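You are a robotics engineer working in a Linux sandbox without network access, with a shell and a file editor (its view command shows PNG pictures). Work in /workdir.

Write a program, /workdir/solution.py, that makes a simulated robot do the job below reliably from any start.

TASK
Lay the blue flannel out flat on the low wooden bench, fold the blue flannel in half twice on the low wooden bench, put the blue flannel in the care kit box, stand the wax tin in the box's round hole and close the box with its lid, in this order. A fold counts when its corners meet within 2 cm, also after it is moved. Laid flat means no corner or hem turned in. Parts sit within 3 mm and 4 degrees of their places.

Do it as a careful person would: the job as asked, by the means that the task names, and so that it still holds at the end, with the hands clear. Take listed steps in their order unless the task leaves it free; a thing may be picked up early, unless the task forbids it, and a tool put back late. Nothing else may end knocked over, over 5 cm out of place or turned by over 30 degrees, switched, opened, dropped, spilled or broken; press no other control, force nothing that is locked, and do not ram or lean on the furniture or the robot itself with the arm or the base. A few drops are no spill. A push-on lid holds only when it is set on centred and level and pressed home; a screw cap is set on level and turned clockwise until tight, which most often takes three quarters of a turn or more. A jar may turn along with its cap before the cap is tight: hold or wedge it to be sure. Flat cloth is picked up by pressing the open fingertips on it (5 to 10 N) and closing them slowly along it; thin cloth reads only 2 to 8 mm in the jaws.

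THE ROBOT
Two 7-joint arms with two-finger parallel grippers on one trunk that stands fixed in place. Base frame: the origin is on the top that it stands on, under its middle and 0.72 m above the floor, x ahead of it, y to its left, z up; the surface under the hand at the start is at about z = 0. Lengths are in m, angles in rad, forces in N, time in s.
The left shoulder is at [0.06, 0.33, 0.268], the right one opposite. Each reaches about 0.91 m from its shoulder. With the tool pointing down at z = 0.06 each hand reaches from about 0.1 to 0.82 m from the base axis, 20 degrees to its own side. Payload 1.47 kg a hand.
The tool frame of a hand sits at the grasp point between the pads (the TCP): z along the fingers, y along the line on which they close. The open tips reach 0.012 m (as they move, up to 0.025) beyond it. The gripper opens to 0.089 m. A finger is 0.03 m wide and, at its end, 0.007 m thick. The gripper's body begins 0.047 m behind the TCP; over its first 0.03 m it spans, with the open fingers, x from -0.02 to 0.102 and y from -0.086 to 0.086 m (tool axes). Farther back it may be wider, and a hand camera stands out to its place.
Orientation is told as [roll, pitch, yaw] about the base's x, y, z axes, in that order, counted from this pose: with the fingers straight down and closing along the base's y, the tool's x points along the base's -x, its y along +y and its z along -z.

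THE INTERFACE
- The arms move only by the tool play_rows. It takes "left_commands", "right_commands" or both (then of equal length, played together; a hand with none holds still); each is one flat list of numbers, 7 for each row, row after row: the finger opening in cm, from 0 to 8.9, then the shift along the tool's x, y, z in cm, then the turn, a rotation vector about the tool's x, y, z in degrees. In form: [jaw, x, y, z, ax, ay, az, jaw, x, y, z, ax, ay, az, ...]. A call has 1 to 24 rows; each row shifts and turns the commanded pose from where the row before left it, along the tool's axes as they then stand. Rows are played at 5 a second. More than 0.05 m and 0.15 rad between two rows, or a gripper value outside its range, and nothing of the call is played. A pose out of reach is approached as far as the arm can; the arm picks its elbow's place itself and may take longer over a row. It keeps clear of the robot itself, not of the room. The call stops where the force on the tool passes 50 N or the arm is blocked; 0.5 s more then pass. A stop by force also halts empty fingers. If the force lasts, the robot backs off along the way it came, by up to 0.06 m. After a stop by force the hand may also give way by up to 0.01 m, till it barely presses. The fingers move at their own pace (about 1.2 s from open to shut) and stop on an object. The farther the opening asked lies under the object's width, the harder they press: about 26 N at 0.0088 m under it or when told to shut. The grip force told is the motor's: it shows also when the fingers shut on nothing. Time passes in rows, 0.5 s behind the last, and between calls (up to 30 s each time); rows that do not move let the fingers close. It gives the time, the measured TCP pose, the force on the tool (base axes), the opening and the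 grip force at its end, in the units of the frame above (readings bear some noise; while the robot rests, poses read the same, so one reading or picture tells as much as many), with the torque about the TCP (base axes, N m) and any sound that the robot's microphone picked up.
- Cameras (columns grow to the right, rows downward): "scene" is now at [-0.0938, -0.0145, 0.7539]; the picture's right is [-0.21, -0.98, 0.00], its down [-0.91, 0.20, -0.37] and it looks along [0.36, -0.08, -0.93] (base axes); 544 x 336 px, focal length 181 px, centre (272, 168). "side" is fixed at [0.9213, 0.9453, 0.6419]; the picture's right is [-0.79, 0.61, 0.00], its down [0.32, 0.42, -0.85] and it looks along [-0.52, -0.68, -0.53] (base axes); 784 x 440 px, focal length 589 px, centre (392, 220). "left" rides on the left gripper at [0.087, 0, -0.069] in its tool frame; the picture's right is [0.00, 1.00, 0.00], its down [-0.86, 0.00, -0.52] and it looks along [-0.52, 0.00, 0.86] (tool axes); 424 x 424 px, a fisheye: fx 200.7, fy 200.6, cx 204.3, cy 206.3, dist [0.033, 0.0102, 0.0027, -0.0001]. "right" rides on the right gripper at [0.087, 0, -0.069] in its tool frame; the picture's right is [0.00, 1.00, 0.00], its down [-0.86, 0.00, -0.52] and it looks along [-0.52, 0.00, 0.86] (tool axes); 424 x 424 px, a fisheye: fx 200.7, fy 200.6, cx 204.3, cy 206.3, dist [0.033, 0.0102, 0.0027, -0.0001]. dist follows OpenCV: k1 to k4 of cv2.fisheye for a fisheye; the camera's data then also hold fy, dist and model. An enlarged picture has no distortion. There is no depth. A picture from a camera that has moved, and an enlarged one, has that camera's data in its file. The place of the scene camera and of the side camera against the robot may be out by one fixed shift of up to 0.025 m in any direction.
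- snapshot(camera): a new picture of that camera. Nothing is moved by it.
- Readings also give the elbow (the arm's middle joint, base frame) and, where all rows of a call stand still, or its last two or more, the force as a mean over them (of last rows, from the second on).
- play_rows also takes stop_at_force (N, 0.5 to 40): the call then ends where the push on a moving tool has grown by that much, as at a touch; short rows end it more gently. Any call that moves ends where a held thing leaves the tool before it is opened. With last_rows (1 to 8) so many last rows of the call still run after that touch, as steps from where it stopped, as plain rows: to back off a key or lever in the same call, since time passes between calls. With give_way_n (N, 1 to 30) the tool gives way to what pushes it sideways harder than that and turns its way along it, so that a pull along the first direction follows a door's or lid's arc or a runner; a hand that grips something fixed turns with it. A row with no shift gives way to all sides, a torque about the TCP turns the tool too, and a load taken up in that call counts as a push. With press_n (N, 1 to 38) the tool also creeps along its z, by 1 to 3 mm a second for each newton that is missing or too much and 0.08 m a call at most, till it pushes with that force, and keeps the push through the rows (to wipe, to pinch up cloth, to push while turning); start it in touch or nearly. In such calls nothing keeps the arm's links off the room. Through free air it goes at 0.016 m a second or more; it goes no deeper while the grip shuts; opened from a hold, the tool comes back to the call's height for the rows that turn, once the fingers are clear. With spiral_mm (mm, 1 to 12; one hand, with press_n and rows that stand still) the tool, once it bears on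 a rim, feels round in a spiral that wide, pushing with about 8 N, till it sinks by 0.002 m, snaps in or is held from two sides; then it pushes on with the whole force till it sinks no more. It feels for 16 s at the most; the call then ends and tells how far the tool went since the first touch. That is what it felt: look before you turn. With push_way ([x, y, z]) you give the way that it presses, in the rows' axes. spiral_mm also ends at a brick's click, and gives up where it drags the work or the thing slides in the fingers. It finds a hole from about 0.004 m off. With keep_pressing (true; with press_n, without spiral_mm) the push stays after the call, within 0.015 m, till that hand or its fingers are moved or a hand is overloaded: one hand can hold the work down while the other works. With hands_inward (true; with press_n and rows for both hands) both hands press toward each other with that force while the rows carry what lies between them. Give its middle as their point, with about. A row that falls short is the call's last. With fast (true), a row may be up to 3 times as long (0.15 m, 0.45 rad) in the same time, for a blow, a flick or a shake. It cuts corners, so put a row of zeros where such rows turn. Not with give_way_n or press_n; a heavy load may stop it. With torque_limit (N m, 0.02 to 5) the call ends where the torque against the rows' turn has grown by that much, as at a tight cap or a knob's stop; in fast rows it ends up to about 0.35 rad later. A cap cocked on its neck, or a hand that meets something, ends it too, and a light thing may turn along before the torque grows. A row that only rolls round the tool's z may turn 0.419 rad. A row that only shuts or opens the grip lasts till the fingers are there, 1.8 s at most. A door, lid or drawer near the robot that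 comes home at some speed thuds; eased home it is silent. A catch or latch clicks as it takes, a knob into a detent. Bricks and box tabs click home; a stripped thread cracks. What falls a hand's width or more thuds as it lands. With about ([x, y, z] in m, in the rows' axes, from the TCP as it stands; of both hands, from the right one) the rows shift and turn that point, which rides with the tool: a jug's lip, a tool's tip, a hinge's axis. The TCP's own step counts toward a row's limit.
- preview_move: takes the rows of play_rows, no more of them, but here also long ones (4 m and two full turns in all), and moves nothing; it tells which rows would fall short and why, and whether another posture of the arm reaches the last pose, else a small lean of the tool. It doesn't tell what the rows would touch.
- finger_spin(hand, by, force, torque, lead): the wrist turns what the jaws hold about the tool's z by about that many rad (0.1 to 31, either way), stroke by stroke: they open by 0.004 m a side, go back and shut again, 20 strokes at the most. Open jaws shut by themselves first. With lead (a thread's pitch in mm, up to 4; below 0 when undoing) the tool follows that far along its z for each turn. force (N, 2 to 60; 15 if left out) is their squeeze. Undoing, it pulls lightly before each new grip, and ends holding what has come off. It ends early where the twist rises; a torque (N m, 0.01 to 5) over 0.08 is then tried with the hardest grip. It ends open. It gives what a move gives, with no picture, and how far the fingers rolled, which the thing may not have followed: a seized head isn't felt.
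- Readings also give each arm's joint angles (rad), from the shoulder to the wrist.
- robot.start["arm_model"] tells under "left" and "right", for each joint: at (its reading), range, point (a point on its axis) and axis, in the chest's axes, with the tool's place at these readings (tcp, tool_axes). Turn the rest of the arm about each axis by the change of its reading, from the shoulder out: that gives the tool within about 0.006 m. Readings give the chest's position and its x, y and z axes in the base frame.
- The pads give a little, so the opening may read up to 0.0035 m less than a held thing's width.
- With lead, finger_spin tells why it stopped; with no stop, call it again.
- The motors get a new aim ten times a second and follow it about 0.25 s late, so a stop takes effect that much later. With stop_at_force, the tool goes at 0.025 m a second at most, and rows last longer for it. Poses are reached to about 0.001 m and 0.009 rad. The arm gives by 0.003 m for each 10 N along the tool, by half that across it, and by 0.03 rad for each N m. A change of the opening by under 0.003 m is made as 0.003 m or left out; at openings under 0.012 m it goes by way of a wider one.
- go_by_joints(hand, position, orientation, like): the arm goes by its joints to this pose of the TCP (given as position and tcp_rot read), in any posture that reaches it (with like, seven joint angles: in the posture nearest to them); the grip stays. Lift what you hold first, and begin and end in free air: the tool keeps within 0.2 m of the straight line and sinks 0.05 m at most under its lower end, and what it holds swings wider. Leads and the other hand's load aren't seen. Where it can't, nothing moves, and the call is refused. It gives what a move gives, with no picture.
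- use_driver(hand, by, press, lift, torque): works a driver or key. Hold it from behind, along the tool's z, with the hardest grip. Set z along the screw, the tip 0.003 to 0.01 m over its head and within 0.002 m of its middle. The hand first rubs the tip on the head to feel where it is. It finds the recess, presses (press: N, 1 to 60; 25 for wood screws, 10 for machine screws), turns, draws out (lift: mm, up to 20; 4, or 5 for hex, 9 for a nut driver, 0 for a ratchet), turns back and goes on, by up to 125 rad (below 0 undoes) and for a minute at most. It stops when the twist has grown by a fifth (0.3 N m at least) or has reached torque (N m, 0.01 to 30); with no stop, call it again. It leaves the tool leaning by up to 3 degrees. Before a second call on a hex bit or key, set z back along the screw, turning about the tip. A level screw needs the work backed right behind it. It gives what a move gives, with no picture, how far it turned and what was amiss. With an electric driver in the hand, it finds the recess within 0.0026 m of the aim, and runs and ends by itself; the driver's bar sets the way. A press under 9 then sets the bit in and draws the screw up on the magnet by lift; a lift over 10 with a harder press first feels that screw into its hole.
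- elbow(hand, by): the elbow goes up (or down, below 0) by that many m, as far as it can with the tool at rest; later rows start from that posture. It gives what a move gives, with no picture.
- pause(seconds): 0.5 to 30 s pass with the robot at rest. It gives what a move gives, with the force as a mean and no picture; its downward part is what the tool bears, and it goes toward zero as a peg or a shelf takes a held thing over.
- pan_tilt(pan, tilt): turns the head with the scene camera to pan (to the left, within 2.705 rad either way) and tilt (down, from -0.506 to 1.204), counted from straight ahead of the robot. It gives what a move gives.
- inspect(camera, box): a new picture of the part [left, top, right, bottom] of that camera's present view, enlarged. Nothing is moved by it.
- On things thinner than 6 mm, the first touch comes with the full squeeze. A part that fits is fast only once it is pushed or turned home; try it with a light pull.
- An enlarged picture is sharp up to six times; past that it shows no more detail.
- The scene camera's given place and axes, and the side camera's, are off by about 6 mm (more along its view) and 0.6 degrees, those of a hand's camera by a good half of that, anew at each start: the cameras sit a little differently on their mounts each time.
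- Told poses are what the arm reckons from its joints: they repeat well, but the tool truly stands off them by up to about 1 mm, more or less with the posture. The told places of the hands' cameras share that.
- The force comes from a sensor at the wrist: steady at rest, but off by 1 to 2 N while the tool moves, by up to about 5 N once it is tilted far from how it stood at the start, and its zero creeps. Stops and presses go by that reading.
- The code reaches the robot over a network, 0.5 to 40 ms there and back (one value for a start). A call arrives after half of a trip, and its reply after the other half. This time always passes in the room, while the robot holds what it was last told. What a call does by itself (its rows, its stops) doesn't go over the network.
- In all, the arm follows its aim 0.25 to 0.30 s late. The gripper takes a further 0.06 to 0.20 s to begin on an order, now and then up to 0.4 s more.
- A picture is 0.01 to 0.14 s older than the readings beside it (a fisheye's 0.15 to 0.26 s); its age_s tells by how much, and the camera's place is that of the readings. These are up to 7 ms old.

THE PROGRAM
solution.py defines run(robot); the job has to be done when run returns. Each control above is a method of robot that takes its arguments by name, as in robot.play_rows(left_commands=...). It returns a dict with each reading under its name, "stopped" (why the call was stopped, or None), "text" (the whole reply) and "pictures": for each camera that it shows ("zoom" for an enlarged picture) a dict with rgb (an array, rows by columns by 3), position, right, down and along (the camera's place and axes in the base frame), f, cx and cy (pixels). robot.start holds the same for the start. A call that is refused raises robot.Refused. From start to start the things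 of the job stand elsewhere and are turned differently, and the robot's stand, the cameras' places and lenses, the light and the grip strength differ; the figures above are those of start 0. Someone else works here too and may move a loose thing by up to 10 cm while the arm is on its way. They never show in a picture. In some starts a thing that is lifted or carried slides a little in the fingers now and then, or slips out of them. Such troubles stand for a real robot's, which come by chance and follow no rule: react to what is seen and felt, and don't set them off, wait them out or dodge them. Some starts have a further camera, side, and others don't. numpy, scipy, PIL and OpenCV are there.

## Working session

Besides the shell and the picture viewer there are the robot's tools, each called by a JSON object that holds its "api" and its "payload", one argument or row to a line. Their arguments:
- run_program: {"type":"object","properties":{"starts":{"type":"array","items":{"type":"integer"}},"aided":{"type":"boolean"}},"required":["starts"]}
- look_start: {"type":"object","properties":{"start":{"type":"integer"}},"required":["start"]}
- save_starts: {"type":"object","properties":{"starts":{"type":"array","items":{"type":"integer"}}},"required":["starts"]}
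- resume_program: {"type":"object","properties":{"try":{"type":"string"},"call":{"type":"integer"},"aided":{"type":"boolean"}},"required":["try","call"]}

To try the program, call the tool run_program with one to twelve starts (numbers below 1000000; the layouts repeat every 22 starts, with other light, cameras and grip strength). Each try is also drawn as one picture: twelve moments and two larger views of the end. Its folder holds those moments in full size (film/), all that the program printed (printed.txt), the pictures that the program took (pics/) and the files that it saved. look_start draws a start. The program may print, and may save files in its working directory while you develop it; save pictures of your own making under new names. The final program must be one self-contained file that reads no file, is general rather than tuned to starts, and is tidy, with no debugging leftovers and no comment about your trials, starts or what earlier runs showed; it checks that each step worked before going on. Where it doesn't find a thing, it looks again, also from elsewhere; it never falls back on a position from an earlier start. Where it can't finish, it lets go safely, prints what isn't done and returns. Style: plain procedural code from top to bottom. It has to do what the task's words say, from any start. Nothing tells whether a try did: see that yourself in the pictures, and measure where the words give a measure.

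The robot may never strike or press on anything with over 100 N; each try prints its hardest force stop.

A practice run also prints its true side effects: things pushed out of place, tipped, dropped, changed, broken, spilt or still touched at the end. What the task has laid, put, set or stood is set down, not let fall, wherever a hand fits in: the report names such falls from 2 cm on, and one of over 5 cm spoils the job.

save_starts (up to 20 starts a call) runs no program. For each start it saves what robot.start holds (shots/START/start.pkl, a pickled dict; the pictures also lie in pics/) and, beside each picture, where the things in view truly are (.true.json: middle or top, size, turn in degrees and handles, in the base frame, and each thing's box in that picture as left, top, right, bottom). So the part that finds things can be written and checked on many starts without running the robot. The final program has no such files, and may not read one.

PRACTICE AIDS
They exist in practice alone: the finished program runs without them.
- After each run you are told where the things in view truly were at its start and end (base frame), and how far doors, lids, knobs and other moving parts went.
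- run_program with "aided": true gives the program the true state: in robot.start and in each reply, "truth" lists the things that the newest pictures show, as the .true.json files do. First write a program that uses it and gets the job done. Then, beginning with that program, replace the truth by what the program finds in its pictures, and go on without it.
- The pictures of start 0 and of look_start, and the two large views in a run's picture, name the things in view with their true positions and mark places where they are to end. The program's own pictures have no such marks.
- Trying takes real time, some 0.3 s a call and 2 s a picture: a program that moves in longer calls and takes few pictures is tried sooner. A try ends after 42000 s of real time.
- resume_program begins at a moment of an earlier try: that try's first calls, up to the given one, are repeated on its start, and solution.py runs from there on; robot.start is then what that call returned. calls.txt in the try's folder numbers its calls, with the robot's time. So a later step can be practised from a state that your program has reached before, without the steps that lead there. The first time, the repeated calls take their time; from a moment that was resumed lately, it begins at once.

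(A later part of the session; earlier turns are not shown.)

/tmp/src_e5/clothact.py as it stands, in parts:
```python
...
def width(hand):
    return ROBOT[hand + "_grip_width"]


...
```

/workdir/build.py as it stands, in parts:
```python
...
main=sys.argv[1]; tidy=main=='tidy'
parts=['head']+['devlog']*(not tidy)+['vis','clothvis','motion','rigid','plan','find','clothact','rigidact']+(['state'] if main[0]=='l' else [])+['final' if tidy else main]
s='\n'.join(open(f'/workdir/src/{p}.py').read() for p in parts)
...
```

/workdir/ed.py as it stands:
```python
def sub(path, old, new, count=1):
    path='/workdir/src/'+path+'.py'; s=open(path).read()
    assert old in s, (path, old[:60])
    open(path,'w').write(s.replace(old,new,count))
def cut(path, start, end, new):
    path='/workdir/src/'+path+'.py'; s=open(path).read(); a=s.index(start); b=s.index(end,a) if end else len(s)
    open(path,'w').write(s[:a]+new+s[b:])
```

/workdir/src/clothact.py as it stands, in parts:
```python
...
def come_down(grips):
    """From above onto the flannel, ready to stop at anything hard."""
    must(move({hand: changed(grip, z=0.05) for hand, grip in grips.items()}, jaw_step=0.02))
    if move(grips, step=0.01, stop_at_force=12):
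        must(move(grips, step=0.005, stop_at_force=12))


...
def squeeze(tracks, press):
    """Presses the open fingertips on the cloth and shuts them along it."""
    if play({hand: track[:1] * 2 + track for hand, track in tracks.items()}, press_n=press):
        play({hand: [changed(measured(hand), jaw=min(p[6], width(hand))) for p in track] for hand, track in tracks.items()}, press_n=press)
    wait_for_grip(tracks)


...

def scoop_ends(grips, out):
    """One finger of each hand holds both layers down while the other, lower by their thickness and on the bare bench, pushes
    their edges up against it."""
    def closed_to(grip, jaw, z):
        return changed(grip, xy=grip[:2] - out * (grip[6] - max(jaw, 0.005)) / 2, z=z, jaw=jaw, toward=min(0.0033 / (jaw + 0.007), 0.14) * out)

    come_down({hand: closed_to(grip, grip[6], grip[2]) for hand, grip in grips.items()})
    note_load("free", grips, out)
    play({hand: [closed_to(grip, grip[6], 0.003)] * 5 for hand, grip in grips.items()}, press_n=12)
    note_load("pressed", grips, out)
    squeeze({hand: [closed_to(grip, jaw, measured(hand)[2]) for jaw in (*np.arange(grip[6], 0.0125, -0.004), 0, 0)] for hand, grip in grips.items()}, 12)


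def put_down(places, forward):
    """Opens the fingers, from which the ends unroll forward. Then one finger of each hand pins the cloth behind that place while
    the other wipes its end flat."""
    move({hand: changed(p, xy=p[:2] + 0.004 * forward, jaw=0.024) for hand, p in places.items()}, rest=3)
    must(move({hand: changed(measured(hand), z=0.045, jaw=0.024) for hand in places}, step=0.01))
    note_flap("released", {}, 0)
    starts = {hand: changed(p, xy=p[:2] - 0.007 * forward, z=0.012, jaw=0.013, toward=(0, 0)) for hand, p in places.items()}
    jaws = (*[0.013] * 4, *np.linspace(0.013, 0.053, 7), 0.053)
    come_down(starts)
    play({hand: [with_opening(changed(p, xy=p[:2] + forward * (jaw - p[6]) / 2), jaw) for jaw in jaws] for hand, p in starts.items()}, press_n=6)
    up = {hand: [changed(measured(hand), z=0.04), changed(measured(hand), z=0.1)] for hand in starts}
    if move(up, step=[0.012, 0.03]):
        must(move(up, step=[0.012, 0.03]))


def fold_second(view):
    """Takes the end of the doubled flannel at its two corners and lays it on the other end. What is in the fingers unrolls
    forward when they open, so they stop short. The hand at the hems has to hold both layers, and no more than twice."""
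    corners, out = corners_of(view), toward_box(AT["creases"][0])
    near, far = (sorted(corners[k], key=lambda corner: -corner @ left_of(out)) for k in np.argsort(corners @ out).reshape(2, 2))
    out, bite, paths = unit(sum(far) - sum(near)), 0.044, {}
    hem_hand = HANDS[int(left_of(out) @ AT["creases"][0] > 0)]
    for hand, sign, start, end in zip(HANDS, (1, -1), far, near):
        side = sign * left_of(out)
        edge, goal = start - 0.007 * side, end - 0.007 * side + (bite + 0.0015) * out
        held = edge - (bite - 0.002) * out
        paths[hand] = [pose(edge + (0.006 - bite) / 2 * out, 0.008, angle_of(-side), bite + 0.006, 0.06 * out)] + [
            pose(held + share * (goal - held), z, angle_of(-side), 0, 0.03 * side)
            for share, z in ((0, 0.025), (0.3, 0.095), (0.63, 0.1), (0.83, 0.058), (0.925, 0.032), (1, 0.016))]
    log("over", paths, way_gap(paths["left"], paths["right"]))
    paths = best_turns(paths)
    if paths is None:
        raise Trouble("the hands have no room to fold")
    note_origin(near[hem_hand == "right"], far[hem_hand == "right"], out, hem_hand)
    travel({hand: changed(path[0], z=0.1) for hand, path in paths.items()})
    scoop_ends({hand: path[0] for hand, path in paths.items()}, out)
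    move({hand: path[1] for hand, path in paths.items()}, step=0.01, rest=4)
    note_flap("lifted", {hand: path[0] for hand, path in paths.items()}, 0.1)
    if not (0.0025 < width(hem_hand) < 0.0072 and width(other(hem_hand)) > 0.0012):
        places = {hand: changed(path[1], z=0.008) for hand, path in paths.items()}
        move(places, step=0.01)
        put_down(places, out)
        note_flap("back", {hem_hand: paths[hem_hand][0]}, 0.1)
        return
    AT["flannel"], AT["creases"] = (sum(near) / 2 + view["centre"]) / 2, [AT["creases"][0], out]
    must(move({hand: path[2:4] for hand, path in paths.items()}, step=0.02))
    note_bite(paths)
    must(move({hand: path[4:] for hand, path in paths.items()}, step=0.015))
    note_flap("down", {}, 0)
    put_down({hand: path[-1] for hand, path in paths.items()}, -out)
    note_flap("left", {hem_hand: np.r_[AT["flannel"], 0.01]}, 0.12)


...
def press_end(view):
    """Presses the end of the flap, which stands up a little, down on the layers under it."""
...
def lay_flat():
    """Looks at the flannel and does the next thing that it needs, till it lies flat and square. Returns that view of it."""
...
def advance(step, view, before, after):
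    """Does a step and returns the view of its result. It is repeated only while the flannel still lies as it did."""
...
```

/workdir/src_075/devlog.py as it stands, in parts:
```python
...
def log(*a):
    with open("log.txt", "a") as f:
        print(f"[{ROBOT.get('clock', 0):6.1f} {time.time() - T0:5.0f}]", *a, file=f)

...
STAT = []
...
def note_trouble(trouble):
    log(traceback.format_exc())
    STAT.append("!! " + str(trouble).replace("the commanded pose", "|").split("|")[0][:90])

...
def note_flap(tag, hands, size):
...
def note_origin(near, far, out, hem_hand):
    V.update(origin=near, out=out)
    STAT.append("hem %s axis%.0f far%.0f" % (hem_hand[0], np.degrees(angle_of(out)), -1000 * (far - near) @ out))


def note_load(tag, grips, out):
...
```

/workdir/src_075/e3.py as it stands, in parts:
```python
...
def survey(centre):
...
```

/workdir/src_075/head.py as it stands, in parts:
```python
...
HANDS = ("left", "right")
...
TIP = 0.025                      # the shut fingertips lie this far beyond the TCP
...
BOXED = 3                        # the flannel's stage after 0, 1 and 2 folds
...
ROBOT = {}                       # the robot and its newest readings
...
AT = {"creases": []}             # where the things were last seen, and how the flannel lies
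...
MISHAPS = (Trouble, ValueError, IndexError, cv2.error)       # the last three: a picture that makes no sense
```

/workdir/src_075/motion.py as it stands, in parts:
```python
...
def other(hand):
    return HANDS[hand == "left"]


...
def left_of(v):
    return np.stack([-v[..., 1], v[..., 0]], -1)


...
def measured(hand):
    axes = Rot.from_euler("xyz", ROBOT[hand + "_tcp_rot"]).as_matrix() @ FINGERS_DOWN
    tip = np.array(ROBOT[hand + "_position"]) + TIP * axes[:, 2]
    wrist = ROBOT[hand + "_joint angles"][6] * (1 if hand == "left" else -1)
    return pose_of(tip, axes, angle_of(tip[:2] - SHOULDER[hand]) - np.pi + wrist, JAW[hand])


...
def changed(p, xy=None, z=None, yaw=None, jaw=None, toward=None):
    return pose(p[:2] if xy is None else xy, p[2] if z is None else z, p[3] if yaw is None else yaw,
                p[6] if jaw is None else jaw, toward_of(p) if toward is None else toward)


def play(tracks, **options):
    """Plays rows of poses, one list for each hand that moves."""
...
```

```bash
cd /workdir && cat > /tmp/p.py <<'EOF'
from ed import *
cut('clothact','def scoop_ends(','def put_down(','''def wrench(hand):
    return np.r_[ROBOT[hand + "_wrist_force"], ROBOT[hand + "_torque"]]


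def scoop_ends(grips, out):
    """One finger of each hand holds both layers down while the other, lower by their thickness and on the bare bench, pushes
    their edges up against it. The hands are rolled till the holding finger bears the greater share."""
    def closed_to(hand, jaw, z):
        grip = grips[hand]
        return changed(grip, xy=grip[:2] - out * (grip[6] - max(jaw, 0.005)) / 2, z=z, jaw=jaw, toward=(min(0.0033 / (jaw + 0.007), 0.14) + rolls[hand]) * out)

    rolls = dict.fromkeys(grips, 0.0)
    come_down({hand: closed_to(hand, grip[6], grip[2]) for hand, grip in grips.items()})
    free = {hand: wrench(hand) for hand in grips}
    note_load("free", grips, out)
    for rows in (5, 3):
        play({hand: [closed_to(hand, grip[6], min(measured(hand)[2], 0.003))] * rows for hand, grip in grips.items()}, press_n=12)
        note_load("pressed", grips, out)
        for hand, grip in grips.items():
            load, share = wrench(hand) - free[hand], 0.73 if hand == hem_hand(out) else 0.62
            rolls[hand] += 0.04 * (load[3:5] @ left_of(out) + TIP * load[:2] @ out - (share - 0.5) * (grip[6] + 0.007) * load[2])
    play({hand: [closed_to(hand, grip[6], min(measured(hand)[2], 0.003))] * 3 for hand, grip in grips.items()}, press_n=12)
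    note_load("pressed", grips, out)
    squeeze({hand: [closed_to(hand, jaw, measured(hand)[2]) for jaw in (*np.arange(grip[6], 0.0125, -0.004), 0, 0)] for hand, grip in grips.items()}, 12)


def hem_hand(out):
    """Which hand takes the hems of the doubled flannel at its end that faces out; the other takes the crease."""
    return HANDS[int(left_of(out) @ AT["creases"][0] > 0)]


''')
sub('clothact','''    hem_hand = HANDS[int(left_of(out) @ AT["creases"][0] > 0)]
''','''    hem = hem_hand(out)
''')
sub('clothact','end - 0.007 * side + (bite + 0.0015) * out','end - 0.007 * side - 0.004 * AT["creases"][0] + (bite + 0.0055) * out')
sub('clothact','note_origin(near[hem_hand == "right"], far[hem_hand == "right"], out, hem_hand)','note_origin(near[hem == "right"], far[hem == "right"], out, hem)')
sub('clothact','width(hem_hand) < 0.0072 and width(other(hem_hand))','width(hem) < 0.0072 and width(other(hem))')
sub('clothact','note_flap("back", {hem_hand: paths[hem_hand][0]}, 0.1)','note_flap("back", {hem: paths[hem][0]}, 0.1)')
sub('clothact','note_flap("left", {hem_hand: np.r_','note_flap("left", {hem: np.r_')
EOF
PYTHONPATH=. python3 /tmp/p.py && cat > src/e10.py <<'EOF'

def run(robot):
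    ROBOT.update(robot.start, robot=robot)
    try:
        survey()
        view = lay_flat()
        view = advance(fold_first, view, 0, 1)
        view = advance(fold_second, view, 1, 2)
        view = advance(into_box, view, 2, BOXED)
        press_end(view)
    except (GivenUp, Undone, *MISHAPS) as reason:
        note_trouble(reason)
    log("STAT", *STAT)
EOF
grep -n "hem_hand\|hem)" src/clothact.py; cat mock.py | head -80; for d in runs/075_start*; do echo == $d; awk '/STAT/{f=1} f' $d/log.txt | grep -A9 " s2 a0" | cut -c1-200; done | head -130
```

```text
118:    return dict(corner, grip=pose(corner["point"] + 0.021 * hem + (0.015 + wider / 2) * left_of(hem) * (1 - 2 * side), 0.007, angle_of(hem), 0.04 + wider))
139:        yaw = grip[3] + wrap(angle_of(-sign * across) - angle_of(hem)) + wrap(angle_of(along) - angle_of(across))
560:            load, share = wrench(hand) - free[hand], 0.73 if hand == hem_hand(out) else 0.62
567:def hem_hand(out):
593:    hem = hem_hand(out)
605:    note_origin(near[hem == "right"], far[hem == "right"], out, hem)
610:    if not (0.0025 < width(hem) < 0.0072 and width(other(hem)) > 0.0012):
"""Kinematic stand-in for the robot with a crude renderer: lets all code paths run and checks row limits."""
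import sys,pickle,numpy as np,glob,json,os,cv2
from scipy.spatial.transform import Rotation as Rot
R0=np.diag([-1.,1,-1])
rng=np.random.default_rng(0)
TEX=1+0.12*cv2.GaussianBlur(rng.normal(size=(1600,1600)),(0,0),2)*5
def H(a): return np.array([np.cos(a),np.sin(a)])
def rect(c,yaw,a,b): u,v=H(yaw)*a/2,H(yaw+np.pi/2)*b/2; return np.array([u+v,v-u,-u-v,u-v])+c[:2]
class Mock:
    class Refused(Exception): pass
    def __init__(s,i):
        s.start=pickle.load(open(f'/workdir/shots/{i}/start.pkl','rb')); th={}
        for f in glob.glob(f'/workdir/shots/{i}/pics/*.true.json'):
            for t in json.load(open(f))['things']: th[t['name']]=t
        s.r={k:v for k,v in s.start.items() if k!='pictures'}
        s.box=np.r_[np.array(th['care kit box inside']['top'][:2])+[-.0248,.0248],np.pi/4,0]
        s.lid=np.r_[th['maple box lid']['centre'][:2],np.radians(th['maple box lid']['yaw']),0]; s.tin=np.r_[th['red wax tin']['centre'][:2],0,0]
        oc=np.array(th['blue flannel']['own_corners'])[:,:2]; d=oc[2]-oc[3]; n=np.array([d[1],-d[0]])/np.linalg.norm(d)*0.13
        s.cloth=np.array([oc[3]+n,oc[2]+n,oc[2],oc[3]]); s.own=None; s.held=None; s.cam=s.start['pictures']['left']; s.tell(); s.start['truth']=s.r['truth']; s.start['pictures']={}
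    def tell(s):
        oc=np.c_[s.cloth if s.own is None else s.own,[0]*4]
        s.r['truth']=[dict(name='blue flannel',own_corners=oc.tolist(),centre=[*s.cloth.mean(0),0],top_z=.01,lies_open=.99)]+[dict(name=n,centre=[*p[:2],p[3]],yaw=np.degrees(p[2]),tilt=0) for n,p in(('care kit box',s.box),('maple box lid',s.lid),('red wax tin',s.tin))]
    def pose(s,h): return np.array(s.r[h+'_position']),Rot.from_euler('xyz',s.r[h+'_tcp_rot']).as_matrix()@R0
    def play_rows(s,fast=False,**k):
        s.r['stopped']=None
        for h in('left','right'):
            if h+'_commands' not in k: continue
            rows=np.array(k[h+'_commands']).reshape(-1,7); assert len(rows)<=24
            p,R=s.pose(h); q=list(s.r[h+'_joint angles']); sh=np.array([.06,.33 if h=='left' else -.33]); q[2]=0
            for r in rows:
                m=3 if fast else 1
                assert np.linalg.norm(r[1:4])<=5*m and np.radians(np.linalg.norm(r[4:]))<=.15*m and 0<=r[0]<=8.9,r
                a0=np.arctan2(*(p[:2]-sh)[::-1]); dp=R@r[1:4]/100; p=p+dp;R=R@Rot.from_rotvec(r[4:],degrees=True).as_matrix()
                q[6]+=(-np.radians(r[6])-(np.arctan2(*(p[:2]-sh)[::-1])-a0))*(1 if h=='left' else -1)
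                w=p-0.0*R[:,2]-0.3*R[:,2]; d=np.linalg.norm([np.linalg.norm(w[:2]-sh)-0.076,w[2]-0.321])
                if d>0.655 or abs(q[6])>3.05: print('  !! out of range',h,p.round(3),round(d,3),round(q[6],2))
                if h=='left':
                    if s.held is not None: s.held+=[dp[0],dp[1],-np.radians(r[6]),dp[2]]
                    if r[0]>0.1: s.held=None
                    elif s.held is None:
                        for t in(s.tin,s.lid):
                            if np.linalg.norm(t[:2]-p[:2])<.01 and p[2]<t[3]+.05: s.held=t
            if k.get('stop_at_force') in (3,4) and h=='left':
                dz=(0.053 if s.held is s.lid else 0.018 if s.held is s.tin else 0.048 if s.lid[3]>0.02 else 0.037)+0.025-p[2]; p=p+[0,0,dz]
                if s.held is not None: s.held[3]+=dz
            if k.get('press_n') and p[2]<0.04: p[2]=0.0263
            s.r[h+'_position']=list(p);s.r[h+'_tcp_rot']=list(Rot.from_matrix(R@R0).as_euler('xyz'));s.r[h+'_joint angles']=q
            s.r[h+'_grip_width']=max(rows[-1,0]/100,.004 if (k.get('press_n') or 9)>6 else .0025) if s.held is None or h=='right' else (.051 if s.held is s.tin else .02);s.r[h+'_grasp_force']=25
        s.r['clock']+=len(rows)*.2+.5
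        return dict(s.r,pictures={})
    def go_by_joints(s,hand,position,orientation,like):
        p0,R0_=s.pose(hand); s.r['stopped']=None; s.r[hand+'_joint angles']=list(like); s.r[hand+'_position']=list(position); s.r[hand+'_tcp_rot']=list(orientation); s.r['clock']+=1.5
        p,R=s.pose(hand); sh=np.array([.06,.33 if hand=='left' else -.33]); w=p-0.3*R[:,2]; d=np.linalg.norm([np.linalg.norm(w[:2]-sh)-0.076,w[2]-0.321])
        if d>0.655 or abs(like[6])>3.05: print('  !! joints out of range',hand,p.round(3),round(d,3),round(like[6],2))
        if hand=='left' and s.held is not None: s.held+=[*(p-p0)[:2],np.arctan2(R[1,0],R[0,0])-np.arctan2(R0_[1,0],R0_[0,0]),(p-p0)[2]]
        return dict(s.r,pictures={})
    def pause(s,seconds): return dict(s.r,pictures={})
    def camera(s,h):
        p,R=s.pose(h); al=np.array([-.52,0,.854]); return dict(s.cam,position=p+R@[.087,0,-.069],right=R[:,1],along=R@al,down=R@np.cross(al,[0,1,0]))
    def render(s,c):
        eye,d=s.g['rays'](c,np.stack(np.meshgrid(np.arange(424.),np.arange(424.)),-1),np.zeros(6)); d[...,2]=np.minimum(d[...,2],-1e-3)
        at=lambda z:(eye+d*((z-eye[2])/d[...,2:]))[...,:2]
        def loc(p,z): q=at(z+p[3])-p[:2]; return q@H(p[2]),q@H(p[2]+np.pi/2)
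        ij=((at(0)+.5)*1000).astype(int)%1600; im=TEX[ij[...,0],ij[...,1]][...,None]*np.array([160,120,90.])
        u,v=loc(s.box,.005); ins=(abs(u)<.106)&(abs(v)<.141); im[ins]=(65,80,65); im[ins&(v>.065)]=(130,75,55)
        u,v=loc(s.box,.015); im[(abs(u)<.106)&(abs(v-.103)<.038)&(np.hypot(u,v-.1)>.027)]=(225,185,115)
        q=at(.002); e=np.roll(s.cloth,-1,0)-s.cloth; cr=np.array([e[k,0]*(q[...,1]-s.cloth[k,1])-e[k,1]*(q[...,0]-s.cloth[k,0]) for k in range(4)])
        im[(cr>0).all(0)|(cr<0).all(0)]=(70,120,190)
        for z in np.linspace(0.005,.044,12):
            u,v=loc(s.box,z); o=np.maximum(abs(u)-.106,abs(v)-.141); im[(o<0)&(o>-.006)]=(130,75,55)
        u,v=loc(s.tin,.032); im[np.hypot(u,v)<.026]=(150,140,135); im[np.hypot(u,v)<.0205]=(110,100,97)
        u,v=loc(s.lid,.01); im[(abs(u)<.106)&(abs(v)<.141)]=(225,185,115)
        u,v=loc(s.lid,.025); im[np.hypot(u,v)<.01]=(170,120,20)
        s.tell(); return dict(c,rgb=np.clip(cv2.GaussianBlur(im,(0,0),.7),0,255).astype(np.uint8))
    def snapshot(s,camera): p=s.render(s.camera(camera)); return dict(s.r,pictures={camera:p})
    def inspect(s,camera,box):
        assert min(box)>=0 and max(box)<=424,box
        c=s.camera(camera); _,d=s.g['rays'](c,np.array([[(box[0]+box[2])/2,(box[1]+box[3])/2]]),np.zeros(6)); al=d[0]; ri=np.cross(c['down'],al); ri/=np.linalg.norm(ri)
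        p=s.render(dict(position=c['position'],along=al,right=ri,down=np.cross(al,ri),f=212/np.tan((box[2]-box[0])/400),cx=212,cy=212)); return dict(s.r,pictures={'zoom':p})
def hook(g,m):
== runs/075_start199
 259s s2 a0.27 [19] o0.27 z18: L159 0(3 2 z1) 1(-7 -4 z16) 2(2 -1 z14) 3(3 3 z2) l5.3 
    scooped w5.3 top37 0(2 2 z1) 1(-7 -4 z16) 2(2 -2 z15) 3(2 4 z2) 
    lifted w2.4 top53 0(3 3 z1) 1(-7 -5 z16) 2(2 -2 z16) 3(2 4 z2) 
 290s s3 a0.26 [34] o0.26 z30: L160 0(7 1 z6) 1(-21 3 z25) 2(7 -4 z23) 3(7 1 z8) 
    pressed w0.0 top30 0(7 0 z6) 1(-21 4 z15) 2(7 -5 z22) 3(7 1 z8) @300
 l52.2 !! stopped in row 5 (left hand): the held thing left the tool;  l0.0 !! the fingers missed l50.4 !! stopped in row 24 (left hand): the held thing left the tool;  l50.0 held x-1.8 z-11.0 s1.05/1
 lid z12.4 t0.5 l24.1 held x-0.0 z2.5 a-0.1 s0.94 touch3.9 spiral-1.1 lid z50.1 t0.2 top48.5 pressed48.5 @507

== runs/075_start200
 295s s2 a0.27 [16] o0.26 z20: L159 0(-3 2 z1) 1(-4 -5 z16) 2(9 -1 z12) 3(-3 3 z3) l11.2 
    scooped w11.2 top21 0(-3 1 z1) 1(-2 -4 z16) 2(8 0 z14) 3(-3 3 z4) 
    lifted w3.6 top55 0(-2 3 z1) 1(-4 -6 z16) 2(9 -1 z14) 3(-2 4 z4) 
 325s s3 a0.26 [24] o0.26 z24: L155 0(4 2 z6) 1(-12 -2 z24) 2(6 -2 z23) 3(2 2 z11) 
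    pressed w0.0 top24 0(4 2 z6) 1(-13 -3 z22) 2(7 -2 z22) 3(2 2 z10) @335
 l52.1 held x0.7 z-13.0 s1.03/1.03 touch9.1 spiral-3.7 top36.4 tin off1.8 0(4 2 z6) 1(-13 -3 z22) 2(7 -2 z22) 3(2 2 z10) @389
 lid z11.4 t0.6 l24.1 held x1.1 z0.8 a-0.1 s0.97 touch0.3 lid z48.7 t0.2 top47.6 pressed47.6 @435

== runs/075_start201
 290s s2 a0.27 [17] o0.27 z19: L158 0(-6 2 z1) 1(4 -3 z9) 2(9 -2 z8) 3(-6 3 z3) l6.5 
    scooped w6.5 top27 0(-6 2 z1) 1(3 -2 z9) 2(9 -2 z8) 3(-6 2 z3) 
    lifted w4.5 top55 0(-5 4 z1) 1(2 -4 z11) 2(8 -4 z11) 3(-5 4 z3) 
 317s s3 a0.26 [19] o0.26 z25: L156 0(1 4 z6) 1(-4 -3 z19) 2(3 -3 z23) 3(-1 3 z10) 
    pressed w0.0 top25 0(0 4 z6) 1(-5 -2 z17) 2(5 -4 z20) 3(-0 3 z9) @329
 l51.5 held x5.3 z-11.0 s1.20/1.11 touch9.9 spiral0.1 top36.5 tin off1.0 0(1 4 z6) 1(-5 -2 z17) 2(5 -5 z20) 3(-1 3 z9) @372
 lid z12.2 t0.6 l24.0 !! stopped in row 6 (left hand): the held thing left the tool;  lid z12.2 t0.9 l24.0 held x-0.4 z0.4 a-0.3 s1.00 touch0.0 lid z49.5 t0.5 top47.5 pressed47.5 @443

== runs/075_start204
 333s s2 a0.28 [20] o0.27 z20: L160 0(-6 4 z1) 1(1 -7 z15) 2(9 -3 z12) 3(-4 6 z2) l4.7 
    scooped w4.7 top30 0(-7 3 z1) 1(2 -6 z14) 2(10 -2 z11) 3(-5 5 z3) 
    lifted w3.6 top60 0(-6 5 z1) 1(1 -7 z15) 2(9 -3 z12) 3(-4 5 z3) 
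 362s s3 a0.26 [20] o0.26 z26: L157 0(2 4 z7) 1(-9 -3 z22) 2(4 -6 z23) 3(2 4 z10) 
    pressed w0.0 top26 0(2 4 z7) 1(-9 -2 z20) 2(4 -6 z21) 3(3 4 z9) @372
 l0.0 !! the fingers missed l50.0 held x1.1 z-13.0 s0.98/0.92 touch0.2 top36.3 tin off2.0 0(2 3 z7) 1(-9 -2 z20) 2(4 -5 z21) 3(3 4 z9) @435
 lid z10.5 t0.3 l23.9 held x0.4 z-0.0 a0.0 s0.96 touch0.3 lid z48.2 t0.2 top47.5 pressed47.5 @481

== runs/075_start205
 261s s2 a0.27 [19] o0.27 z18: L158 0(-8 1 z1) 1(6 -2 z9) 2(10 0 z8) 3(-8 1 z3) l4.9 
    scooped w4.9 top29 0(-8 0 z1) 1(6 -2 z9) 2(9 1 z9) 3(-8 1 z3) 
    lifted w4.1 top60 0(-6 1 z1) 1(4 -3 z10) 2(8 1 z9) 3(-6 2 z3) 
 290s s3 a0.25 [16] o0.25 z30: L153 0(4 -1 z6) 1(-2 -1 z21) 2(-3 3 z20) 3(1 -1 z10) 
    pressed w0.0 top30 0(4 -1 z6) 1(-3 -1 z17) 2(-2 3 z17) 3(1 -1 z9) @300
 l51.6 !! stopped in row 19 (left hand): the held thing left the tool;  l51.6 held x0.4 z-13.0 s1.12/0.97 touch0.4 top36.4 tin off1.9 0(4 -1 z6) 1(-3 -1 z17) 2(-2 3 z17) 3(1 -1 z9) @369
 lid z10.3 t0.4 l24.1 held x0.3 z0.8 a-0.0 s1.00 touch-0.8 lid z48.2 t0.5 top47.5 pressed47.5 @417

== runs/075_start206
 245s s2 a0.28 [19] o0.27 z18: L159 0(-8 0 z1) 1(5 -3 z9) 2(9 1 z9) 3(-6 2 z3) l4.3 
    scooped w4.3 top29 0(-8 -0 z1) 1(6 -2 z11) 2(10 1 z11) 3(-7 1 z5) 
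    lifted w4.0 top57 0(-9 0 z1) 1(5 -3 z9) 2(11 1 z8) 3(-7 2 z4) 
 274s s3 a0.25 [14] o0.26 z29: L153 0(2 -0 z6) 1(-0 0 z20) 2(3 1 z20) 3(-5 -1 z10) 
    pressed w0.0 top29 0(1 -1 z6) 1(1 0 z17) 2(4 1 z17) 3(-6 -1 z10) @284
 l50.8 held x-0.7 z-13.0 s1.04/0.94 touch0.1 top36.1 tin off0.5 0(1 -1 z6) 1(1 0 z17) 2(4 1 z17) 3(-6 -1 z10) @325
 lid z11.3 t0.7 l24.1 held x1.4 z1.2 a0.2 s1.00 touch-0.8 lid z48.6 t0.5 top47.4 pressed47.4 @370

== runs/075_start208
 314s s2 a0.27 [16] o0.26 z24: L158 0(-2 -0 z1) 1(-5 -3 z14) 2(10 2 z12) 3(-2 1 z3) l6.3 
    scooped w6.3 top25 0(-3 0 z1) 1(-4 -4 z14) 2(9 2 z12) 3(-3 1 z3) 
    lifted w4.4 top52 0(-2 1 z1) 1(-5 -4 z15) 2(8 1 z14) 3(-2 1 z3) 
 343s s3 a0.26 [21] o0.25 z31: L155 0(4 4 z6) 1(-9 -5 z21) 2(2 -2 z23) 3(3 3 z9) 
    pressed w0.0 top31 0(3 3 z6) 1(-9 -5 z21) 2(5 -1 z20) 3(1 2 z8) @354
 l51.1 !! stopped in row 11 (left hand): the held thing left the tool;  l52.2 !! stopped in row 14 (left hand): the held thing left the tool;  l51.4 held x1.4 z-13.0 s1.09/1.11 touch9.1 spiral2.6 top3
 lid z10.9 t0.3 l24.1 held x0.2 z0.6 a0.0 s1.00 touch0.2 lid z48.6 t0.1 top47.9 pressed47.9 @500

== runs/075_start210
 388s s2 a0.28 [26] o0.28 z19: L163 0(-11 4 z1) 1(6 -7 z14) 2(12 -4 z12) 3(-7 7 z2) l10.8 
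    scooped w10.8 top33 0(-10 3 z1) 1(6 -6 z14) 2(12 -3 z12) 3(-8 6 z2) 
    lifted w10.4 top55 0(-11 3 z1) 1(6 -6 z14) 2(12 -4 z12) 3(-7 6 z2) 
 415s s3 a0.27 [23] o0.26 z30: L157 0(-6 0 z6) 1(4 -3 z24) 2(9 -3 z19) 3(-7 6 z6) 
    pressed w0.0 top30 0(-7 1 z6) 1(6 -4 z18) 2(10 -3 z17) 3(-8 6 z6) @427
 l51.6 !! stopped in row 13 (left hand): the held thing left the tool;  l51.6 held x-0.7 z-13.0 s1.13/1.18 touch9.3 spiral0.2 top37.2 tin off3.7 0(-7 1 z6) 1(5 -4 z18) 2(9 -3 z17) 3(-7 6 z6) @494
 lid z11.6 t0.3 l24.0 held x0.2 z-0.2 a-0.2 s1.00 touch2.2 spiral-3.0 lid z49.8 t0.2 top48.6 pressed48.6 @561

== runs/075_start211
 258s s2 a0.28 [23] o0.27 z18: L159 0(-10 3 z1) 1(7 -5 z11) 2(11 -2 z11) 3(-8 4 z3) l5.2 
    scooped w5.2 top27 0(-9 2 z1) 1(6 -4 z10) 2(11 -1 z10) 3(-8 4 z3) 
    lifted w4.4 top54 0(-6 4 z1) 1(3 -6 z13) 2(8 -3 z13) 3(-5 5 z2) 
 286s s3 a0.26 [22] o0.26 z25: L157 0(-1 7 z6) 1(-2 -7 z21) 2(3 -6 z23) 3(0 5 z8) 
    pressed w0.0 top25 0(-2 7 z6) 1(-2 -6 z17) 2(5 -6 z19) 3(-1 5 z8) @296
 l51.2 held x0.0 z-13.0 s1.06/0.92 touch8.3 spiral-5.2 top35.9 tin off1.5 0(-2 7 z6) 1(-2 -7 z17) 2(4 -6 z19) 3(-1 5 z8) @350
 lid z10.5 t0.6 l24.0 held x-1.4 z4.2 a-0.0 s0.85 touch-1.0 lid z48.0 t0.2 top46.8 pressed46.8 @394

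== runs/075_start213
 335s s2 a0.27 [22] o0.26 z19: L160 0(-6 1 z1) 1(3 -3 z9) 2(11 -1 z10) 3(-9 3 z2) l6.3 
    scooped w6.3 top27 0(-7 1 z1) 1(4 -3 z9) 2(12 -0 z10) 3(-9 2 z2) 
    lifted w4.1 top55 0(-5 2 z1) 1(2 -3 z9) 2(10 -2 z11) 3(-7 3 z2) 
 366s s3 a0.25 [17] o0.26 z25: L153 0(2 2 z6) 1(-5 -2 z21) 2(2 -2 z22) 3(0 2 z11) 
    pressed w0.0 top25 0(1 2 z6) 1(-5 -1 z15) 2(4 -2 z19) 3(-1 2 z10) @378
 l52.2 held x0.0 z-15.0 s1.00/0.95 touch-0.8 top36.2 tin off1.9 0(1 2 z6) 1(-5 -1 z15) 2(4 -2 z19) 3(-1 2 z10) @418
 lid z11.9 t0.5 l24.1 held x1.0 z1.8 a0.6 s0.97 touch0.1 lid z48.2 t0.2 top47.2 pressed47.2 @468

== runs/075_start214
 255s s2 a0.28 [23] o0.28 z18: L159 0(-11 -1 z1) 1(7 -3 z7) 2(11 1 z5) 3(-8 3 z3) l7.3 
    scooped w7.3 top31 0(-11 -2 z1) 1(8 -2 z6) 2(12 2 z4) 3(-9 1 z3) 
    lifted w5.3 top59 0(-8 -1 z1) 1(4 -3 z9) 2(10 1 z9) 3(-6 3 z5) 
 285s s3 a0.25 [19] o0.25 z27: L152 0(1 2 z6) 1(-4 -4 z23) 2(1 -1 z24) 3(2 2 z9) 
    pressed w0.0 top27 0(-1 2 z6) 1(-4 -4 z19) 2(3 -0 z21) 3(1 2 z9) @296
 !! stopped in row 4 (left hand): the force on the tool changed by as much as was asked;  l51.4 held x0.4 z-13.0 s1.04/0.77 touch8.3 spiral0.9 top36.1 tin off0.9 0(-0 1 z6) 1(-4 -4 z19) 2(3 -0 z21) 3(
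 lid z11.3 t0.8 l24.1 held x-0.2 z0.0 a0.3 s0.97 touch0.3 lid z48.5 t0.4 top47.2 pressed47.2 @423

== runs/075_start218
 268s s2 a0.27 [17] o0.27 z17: L158 0(-6 1 z1) 1(3 -2 z12) 2(7 -2 z12) 3(-4 2 z3) l5.9 
    scooped w5.9 top25 0(-6 1 z1) 1(3 -2 z13) 2(8 -1 z13) 3(-4 2 z3) 
    lifted w4.3 top56 0(-5 2 z1) 1(2 -3 z12) 2(7 -2 z13) 3(-4 3 z3) 
 296s s3 a0.26 [17] o0.26 z23: L153 0(2 1 z6) 1(-5 1 z19) 2(2 -2 z23) 3(2 1 z9) 
    pressed w0.0 top23 0(2 1 z6) 1(-6 1 z16) 2(4 -2 z19) 3(1 1 z8) @306
 l51.3 held x-0.7 z-13.0 s1.07/1.02 touch7.3 spiral-5.4 top36.5 tin off1.5 0(1 1 z6) 1(-6 0 z16) 2(4 -2 z19) 3(1 1 z8) @363
 lid z11.3 t0.8 l24.0 held x1.6 z0.3 a-0.3 s1.00 touch0.4 lid z48.5 t0.2 top47.7 pressed47.7 @413
```

```bash
cd /workdir && python3 build.py final 520 && timeout 250 python3 mock.py 1 2>&1 | tail -8; python3 build.py e10 235
```

```text
 185s s2 a0.26 [148 148 150 150] o0.99 z10: L150 0(-74 75 z0) 1(74 75 z0) 2(74 -75 z0) 3(-74 -75 z0) l4.0 
    scooped w4.0 top10 0(-74 75 z0) 1(74 75 z0) 2(74 -75 z0) 3(-74 -75 z0) 
    lifted w4.0 top10 0(-74 75 z0) 1(74 75 z0) 2(74 -75 z0) 3(-74 -75 z0) 
 207s s3 a0.24 [150 150 150 150] o0.99 z10: L145 0(-75 75 z0) 1(75 75 z0) 2(75 -75 z0) 3(-75 -75 z0) 
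    pressed w4.0 top10 0(-75 75 z0) 1(75 75 z0) 2(75 -75 z0) 3(-75 -75 z0) @217
 l51.0 held x0.4 z-13.0 s1.16/1.49 touch-0.0 top18.0 tin off1.4 0(-75 75 z0) 1(75 75 z0) 2(75 -75 z0) 3(-75 -75 z0) @249
 lid z10.4 t0.1 l20.0 held x-0.1 z0.1 a0.0 s1.00 touch0.0 lid z48.3 t0.1 top48.0 pressed48.0 @288
```

{"api": "run_program", "payload": {
  "starts": [220,221,224,225,229,231,233,234,237,238,239,241],
  "aided": true
}}

```text
start 220: the program ran to its end; ended at 284 s after 191 calls; force stops 0; side effects: none; picture: runs/076_start220/film.png
truly, at the start (base frame, m): blue flannel middle [0.418, 0.038, 0.019], its own corners [[0.378, -0.034, 0.003], [0.475, 0.015, 0.002], [0.465, 0.14, 0.003], [0.331, 0.003, 0.003]], 28% lying open; low wooden bench top [0.297, 0.099, 0.0], turned 45.0 degrees; care kit box inside top [0.711, 0.159, 0.005], turned 45.0 degrees; red wax tin middle [0.146, -0.088, 0.016], turned 47.0 degrees; maple box lid middle [0.263, -0.256, 0.018], turned 51.0 degrees
truly, at the end (base frame, m): blue flannel middle [0.712, 0.149, 0.009], its own corners [[0.615, 0.129, 0.006], [0.625, 0.15, 0.013], [0.616, 0.132, 0.026], [0.613, 0.128, 0.008]], 26% lying open; low wooden bench top [0.297, 0.099, 0.0], turned 45.0 degrees; care kit box inside top [0.711, 0.159, 0.005], turned 45.0 degrees; red wax tin middle [0.146, -0.088, 0.016], turned 47.0 degrees; maple box lid middle [0.263, -0.256, 0.018], turned 51.0 degrees; care kit box middle [0.686, 0.184, 0.022], turned 45.0 degrees

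start 221: the program ran to its end; ended at 302 s after 197 calls; force stops 0; side effects: none; picture: runs/076_start221/film.png
truly, at the start (base frame, m): blue flannel middle [0.445, 0.057, 0.017], its own corners [[0.433, -0.042, 0.017], [0.512, 0.041, 0.001], [0.443, 0.183, 0.001], [0.349, 0.013, 0.002]], 29% lying open; low wooden bench top [0.297, 0.17, 0.0], turned 45.0 degrees; care kit box inside top [0.711, 0.23, 0.005], turned 45.0 degrees; red wax tin middle [0.124, -0.018, 0.016], turned 48.0 degrees; maple box lid middle [0.24, -0.173, 0.018], turned -57.0 degrees; care kit box middle [0.686, 0.255, 0.022], turned 45.0 degrees
truly, at the end (base frame, m): blue flannel middle [0.711, 0.229, 0.011], its own corners [[0.613, 0.217, 0.006], [0.621, 0.237, 0.013], [0.611, 0.221, 0.021], [0.612, 0.217, 0.011]], 26% lying open; low wooden bench top [0.297, 0.17, 0.0], turned 45.0 degrees; care kit box inside top [0.711, 0.23, 0.005], turned 45.0 degrees; red wax tin middle [0.124, -0.018, 0.016], turned 48.0 degrees; maple box lid middle [0.241, -0.178, 0.018], turned -58.0 degrees; care kit box middle [0.686, 0.255, 0.022], turned 45.0 degrees

start 224: the program ran to its end; ended at 267 s after 169 calls; force stops 0; side effects: none; picture: runs/076_start224/film.png
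truly, at the start (base frame, m): blue flannel middle [0.422, 0.048, 0.018], its own corners [[0.391, -0.03, 0.001], [0.489, 0.018, 0.002], [0.463, 0.152, 0.001], [0.304, 0.021, 0.003]], 30% lying open; low wooden bench top [0.297, 0.17, 0.0], turned 45.0 degrees; care kit box inside top [0.711, 0.23, 0.005], turned 45.0 degrees; red wax tin middle [0.112, -0.02, 0.016], turned 52.0 degrees; maple box lid middle [0.215, -0.185, 0.018], turned 138.0 degrees; care kit box middle [0.686, 0.255, 0.022], turned 45.0 degrees
truly, at the end (base frame, m): blue flannel middle [0.712, 0.225, 0.009], its own corners [[0.606, 0.209, 0.006], [0.628, 0.231, 0.021], [0.623, 0.228, 0.019], [0.608, 0.21, 0.009]], 27% lying open; low wooden bench top [0.297, 0.17, 0.0], turned 45.0 degrees; care kit box inside top [0.711, 0.23, 0.005], turned 45.0 degrees; red wax tin middle [0.112, -0.02, 0.016], turned 52.0 degrees; maple box lid middle [0.212, -0.191, 0.018], turned 137.0 degrees; care kit box middle [0.686, 0.255, 0.022], turned 45.0 degrees; maple neck middle [0.516, 0.192, -0.222], turned 45.0 degrees

start 225: the program ran to its end; ended at 300 s after 196 calls; force stops 0; side effects: none; picture: runs/076_start225/film.png
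truly, at the start (base frame, m): blue flannel middle [0.444, -0.025, 0.018], its own corners [[0.41, -0.104, 0.007], [0.509, -0.055, 0.002], [0.454, 0.104, 0.001], [0.348, -0.061, 0.003]], 28% lying open; low wooden bench top [0.262, 0.134, 0.0], turned 45.0 degrees; care kit box inside top [0.675, 0.194, 0.005], turned 45.0 degrees; red wax tin middle [0.093, -0.043, 0.016], turned 56.0 degrees; maple box lid middle [0.226, -0.195, 0.018], turned -42.0 degrees; care kit box middle [0.651, 0.219, 0.022], turned 45.0 degrees
truly, at the end (base frame, m): blue flannel middle [0.677, 0.196, 0.009], its own corners [[0.578, 0.188, 0.006], [0.587, 0.197, 0.013], [0.578, 0.188, 0.02], [0.578, 0.188, 0.008]], 25% lying open; low wooden bench top [0.262, 0.134, 0.0], turned 45.0 degrees; care kit box inside top [0.675, 0.194, 0.005], turned 45.0 degrees; red wax tin middle [0.093, -0.043, 0.016], turned 56.0 degrees; maple box lid middle [0.226, -0.206, 0.018], turned -43.0 degrees; care kit box middle [0.651, 0.219, 0.022], turned 45.0 degrees

start 229: the program ran to its end; ended at 296 s after 197 calls; force stops 0; side effects: none; picture: runs/076_start229/film.png
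truly, at the start (base frame, m): blue flannel middle [0.452, 0.018, 0.017], its own corners [[0.446, -0.073, 0.01], [0.518, 0.008, 0.001], [0.46, 0.121, 0.001], [0.353, -0.056, 0.002]], 30% lying open; low wooden bench top [0.297, 0.17, 0.0], turned 45.0 degrees; care kit box inside top [0.711, 0.23, 0.005], turned 45.0 degrees; red wax tin middle [0.13, -0.007, 0.016], turned 59.0 degrees; maple box lid middle [0.264, -0.189, 0.018], turned -18.0 degrees; care kit box middle [0.686, 0.254, 0.022], turned 45.0 degrees
truly, at the end (base frame, m): blue flannel middle [0.71, 0.228, 0.009], its own corners [[0.61, 0.223, 0.006], [0.619, 0.229, 0.019], [0.61, 0.22, 0.02], [0.609, 0.222, 0.01]], 26% lying open; low wooden bench top [0.297, 0.17, 0.0], turned 45.0 degrees; care kit box inside top [0.711, 0.23, 0.005], turned 45.0 degrees; red wax tin middle [0.13, -0.007, 0.016], turned 59.0 degrees; maple box lid middle [0.264, -0.199, 0.018], turned -18.0 degrees; care kit box middle [0.686, 0.254, 0.022], turned 45.0 degrees

start 231: the program ran to its end; ended at 298 s after 196 calls; force stops 0; side effects: none; picture: runs/076_start231/film.png
truly, at the start (base frame, m): blue flannel middle [0.455, 0.08, 0.018], its own corners [[0.439, -0.001, 0.006], [0.512, 0.077, 0.001], [0.465, 0.193, 0.001], [0.364, 0.019, 0.004]], 30% lying open; low wooden bench top [0.297, 0.17, 0.0], turned 45.0 degrees; care kit box inside top [0.711, 0.23, 0.005], turned 45.0 degrees; red wax tin middle [0.124, -0.026, 0.016], turned 47.0 degrees; maple box lid middle [0.26, -0.179, 0.018], turned 114.0 degrees
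truly, at the end (base frame, m): blue flannel middle [0.712, 0.229, 0.009], its own corners [[0.614, 0.221, 0.006], [0.624, 0.23, 0.02], [0.61, 0.22, 0.014], [0.614, 0.22, 0.008]], 26% lying open; low wooden bench top [0.297, 0.17, 0.0], turned 45.0 degrees; care kit box inside top [0.711, 0.23, 0.005], turned 45.0 degrees; red wax tin middle [0.124, -0.026, 0.016], turned 47.0 degrees; maple box lid middle [0.26, -0.183, 0.018], turned 113.0 degrees; care kit box middle [0.686, 0.254, 0.022], turned 45.0 degrees; maple neck middle [0.516, 0.192, -0.222], turned 45.0 degrees; order board middle [0.325, 0.141, -0.14], turned 45.0 degrees; tuner jig middle [0.407, 0.293, -0.222], turned 45.0 degrees

start 233: the program ran to its end; ended at 301 s after 198 calls; force stops 0; side effects: none; picture: runs/076_start233/film.png
truly, at the start (base frame, m): blue flannel middle [0.359, 0.099, 0.017], its own corners [[0.329, 0.005, 0.008], [0.42, 0.082, 0.002], [0.388, 0.195, 0.003], [0.251, 0.062, 0.002]], 28% lying open; low wooden bench top [0.297, 0.17, 0.0], turned 45.0 degrees; care kit box inside top [0.711, 0.23, 0.005], turned 45.0 degrees; red wax tin middle [0.126, -0.011, 0.016], turned 74.0 degrees; maple box lid middle [0.22, -0.223, 0.018], turned 43.0 degrees; care kit box middle [0.686, 0.254, 0.022], turned 45.0 degrees
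truly, at the end (base frame, m): blue flannel middle [0.713, 0.234, 0.009], its own corners [[0.614, 0.233, 0.006], [0.621, 0.238, 0.014], [0.613, 0.231, 0.019], [0.613, 0.233, 0.008]], 25% lying open; low wooden bench top [0.297, 0.17, 0.0], turned 45.0 degrees; care kit box inside top [0.711, 0.23, 0.005], turned 45.0 degrees; red wax tin middle [0.126, -0.011, 0.016], turned 74.0 degrees; maple box lid middle [0.22, -0.223, 0.018], turned 43.0 degrees; care kit box middle [0.686, 0.254, 0.022], turned 45.0 degrees

start 234: the program ran to its end; ended at 275 s after 183 calls; force stops 0; side effects: none; picture: runs/076_start234/film.png
truly, at the start (base frame, m): blue flannel middle [0.415, 0.028, 0.018], its own corners [[0.378, -0.056, 0.002], [0.477, 0.006, 0.002], [0.456, 0.149, 0.001], [0.29, -0.001, 0.003]], 34% lying open; low wooden bench top [0.297, 0.17, 0.0], turned 45.0 degrees; care kit box inside top [0.711, 0.23, 0.005], turned 45.0 degrees; red wax tin middle [0.133, -0.009, 0.016], turned 32.0 degrees; maple box lid middle [0.234, -0.159, 0.018], turned 126.0 degrees; care kit box middle [0.686, 0.255, 0.022], turned 45.0 degrees
truly, at the end (base frame, m): blue flannel middle [0.716, 0.231, 0.009], its own corners [[0.617, 0.219, 0.006], [0.629, 0.226, 0.02], [0.618, 0.217, 0.022], [0.617, 0.217, 0.008]], 26% lying open; low wooden bench top [0.297, 0.17, 0.0], turned 45.0 degrees; care kit box inside top [0.711, 0.23, 0.005], turned 45.0 degrees; red wax tin middle [0.133, -0.009, 0.016], turned 32.0 degrees; maple box lid middle [0.225, -0.175, 0.018], turned 125.0 degrees; care kit box middle [0.686, 0.255, 0.022], turned 45.0 degrees

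start 237: the program ran to its end; ended at 369 s after 253 calls; force stops 0; side effects: none; picture: runs/076_start237/film.png
truly, at the start (base frame, m): blue flannel middle [0.455, 0.062, 0.017], its own corners [[0.452, -0.009, 0.001], [0.529, 0.059, 0.002], [0.454, 0.166, 0.004], [0.364, 0.005, 0.003]], 30% lying open; low wooden bench top [0.297, 0.17, 0.0], turned 45.0 degrees; care kit box inside top [0.711, 0.23, 0.005], turned 45.0 degrees; red wax tin middle [0.112, -0.021, 0.016], turned 51.0 degrees; maple box lid middle [0.25, -0.18, 0.018], turned 116.0 degrees; care kit box middle [0.686, 0.254, 0.022], turned 45.0 degrees
truly, at the end (base frame, m): blue flannel middle [0.719, 0.22, 0.01], its own corners [[0.62, 0.199, 0.006], [0.633, 0.223, 0.022], [0.624, 0.205, 0.025], [0.62, 0.201, 0.008]], 26% lying open; low wooden bench top [0.297, 0.17, 0.0], turned 45.0 degrees; care kit box inside top [0.711, 0.23, 0.005], turned 45.0 degrees; red wax tin middle [0.112, -0.021, 0.016], turned 51.0 degrees; maple box lid middle [0.25, -0.181, 0.018], turned 116.0 degrees; care kit box middle [0.686, 0.254, 0.022], turned 45.0 degrees; maple neck middle [0.516, 0.192, -0.222], turned 45.0 degrees

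start 238: the program ran to its end; ended at 290 s after 194 calls; force stops 0; side effects: none; picture: runs/076_start238/film.png
truly, at the start (base frame, m): blue flannel middle [0.408, 0.036, 0.02], its own corners [[0.391, -0.051, 0.009], [0.468, 0.023, 0.003], [0.429, 0.147, 0.001], [0.32, -0.008, 0.003]], 30% lying open; low wooden bench top [0.297, 0.17, 0.0], turned 45.0 degrees; care kit box inside top [0.711, 0.23, 0.005], turned 45.0 degrees; red wax tin middle [0.12, -0.018, 0.016], turned 53.0 degrees; maple box lid middle [0.209, -0.213, 0.018], turned -135.0 degrees; care kit box middle [0.686, 0.255, 0.022], turned 45.0 degrees
truly, at the end (base frame, m): blue flannel middle [0.709, 0.222, 0.009], its own corners [[0.612, 0.21, 0.006], [0.619, 0.222, 0.013], [0.609, 0.207, 0.022], [0.61, 0.21, 0.008]], 26% lying open; low wooden bench top [0.297, 0.17, 0.0], turned 45.0 degrees; care kit box inside top [0.711, 0.23, 0.005], turned 45.0 degrees; red wax tin middle [0.12, -0.018, 0.016], turned 53.0 degrees; maple box lid middle [0.209, -0.213, 0.018], turned -135.0 degrees; care kit box middle [0.686, 0.255, 0.022], turned 45.0 degrees

start 239: the program ran to its end; ended at 254 s after 166 calls; force stops 0; side effects: none; picture: runs/076_start239/film.png
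truly, at the start (base frame, m): blue flannel middle [0.397, 0.089, 0.02], its own corners [[0.34, 0.014, 0.004], [0.447, 0.05, 0.002], [0.472, 0.181, 0.001], [0.303, 0.084, 0.003]], 30% lying open; low wooden bench top [0.297, 0.17, 0.0], turned 45.0 degrees; care kit box inside top [0.711, 0.23, 0.005], turned 45.0 degrees; red wax tin middle [0.146, -0.015, 0.016], turned 47.0 degrees; maple box lid middle [0.211, -0.226, 0.018], turned 46.0 degrees
truly, at the end (base frame, m): blue flannel middle [0.713, 0.231, 0.009], its own corners [[0.614, 0.225, 0.006], [0.621, 0.228, 0.017], [0.614, 0.215, 0.016], [0.615, 0.223, 0.008]], 26% lying open; low wooden bench top [0.297, 0.17, 0.0], turned 45.0 degrees; care kit box inside top [0.711, 0.23, 0.005], turned 45.0 degrees; red wax tin middle [0.146, -0.015, 0.016], turned 47.0 degrees; maple box lid middle [0.211, -0.226, 0.018], turned 46.0 degrees; care kit box middle [0.686, 0.254, 0.022], turned 45.0 degrees

start 241: the program ran to its end; ended at 266 s after 168 calls; force stops 0; side effects: none; picture: runs/076_start241/film.png
truly, at the start (base frame, m): blue flannel middle [0.394, 0.021, 0.018], its own corners [[0.355, -0.051, 0.008], [0.46, -0.01, 0.002], [0.412, 0.144, 0.001], [0.301, -0.01, 0.003]], 28% lying open; low wooden bench top [0.297, 0.17, 0.0], turned 45.0 degrees; care kit box inside top [0.711, 0.23, 0.005], turned 45.0 degrees; red wax tin middle [0.124, -0.025, 0.016], turned 36.0 degrees; maple box lid middle [0.22, -0.213, 0.018], turned -141.0 degrees; care kit box middle [0.686, 0.254, 0.022], turned 45.0 degrees
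truly, at the end (base frame, m): blue flannel middle [0.715, 0.231, 0.009], its own corners [[0.617, 0.223, 0.006], [0.621, 0.235, 0.012], [0.614, 0.224, 0.015], [0.619, 0.221, 0.009]], 26% lying open; low wooden bench top [0.297, 0.17, 0.0], turned 45.0 degrees; care kit box inside top [0.711, 0.23, 0.005], turned 45.0 degrees; red wax tin middle [0.124, -0.025, 0.016], turned 36.0 degrees; maple box lid middle [0.22, -0.213, 0.018], turned -141.0 degrees; care kit box middle [0.686, 0.254, 0.022], turned 45.0 degrees; maple neck middle [0.516, 0.192, -0.222], turned 45.0 degrees
```

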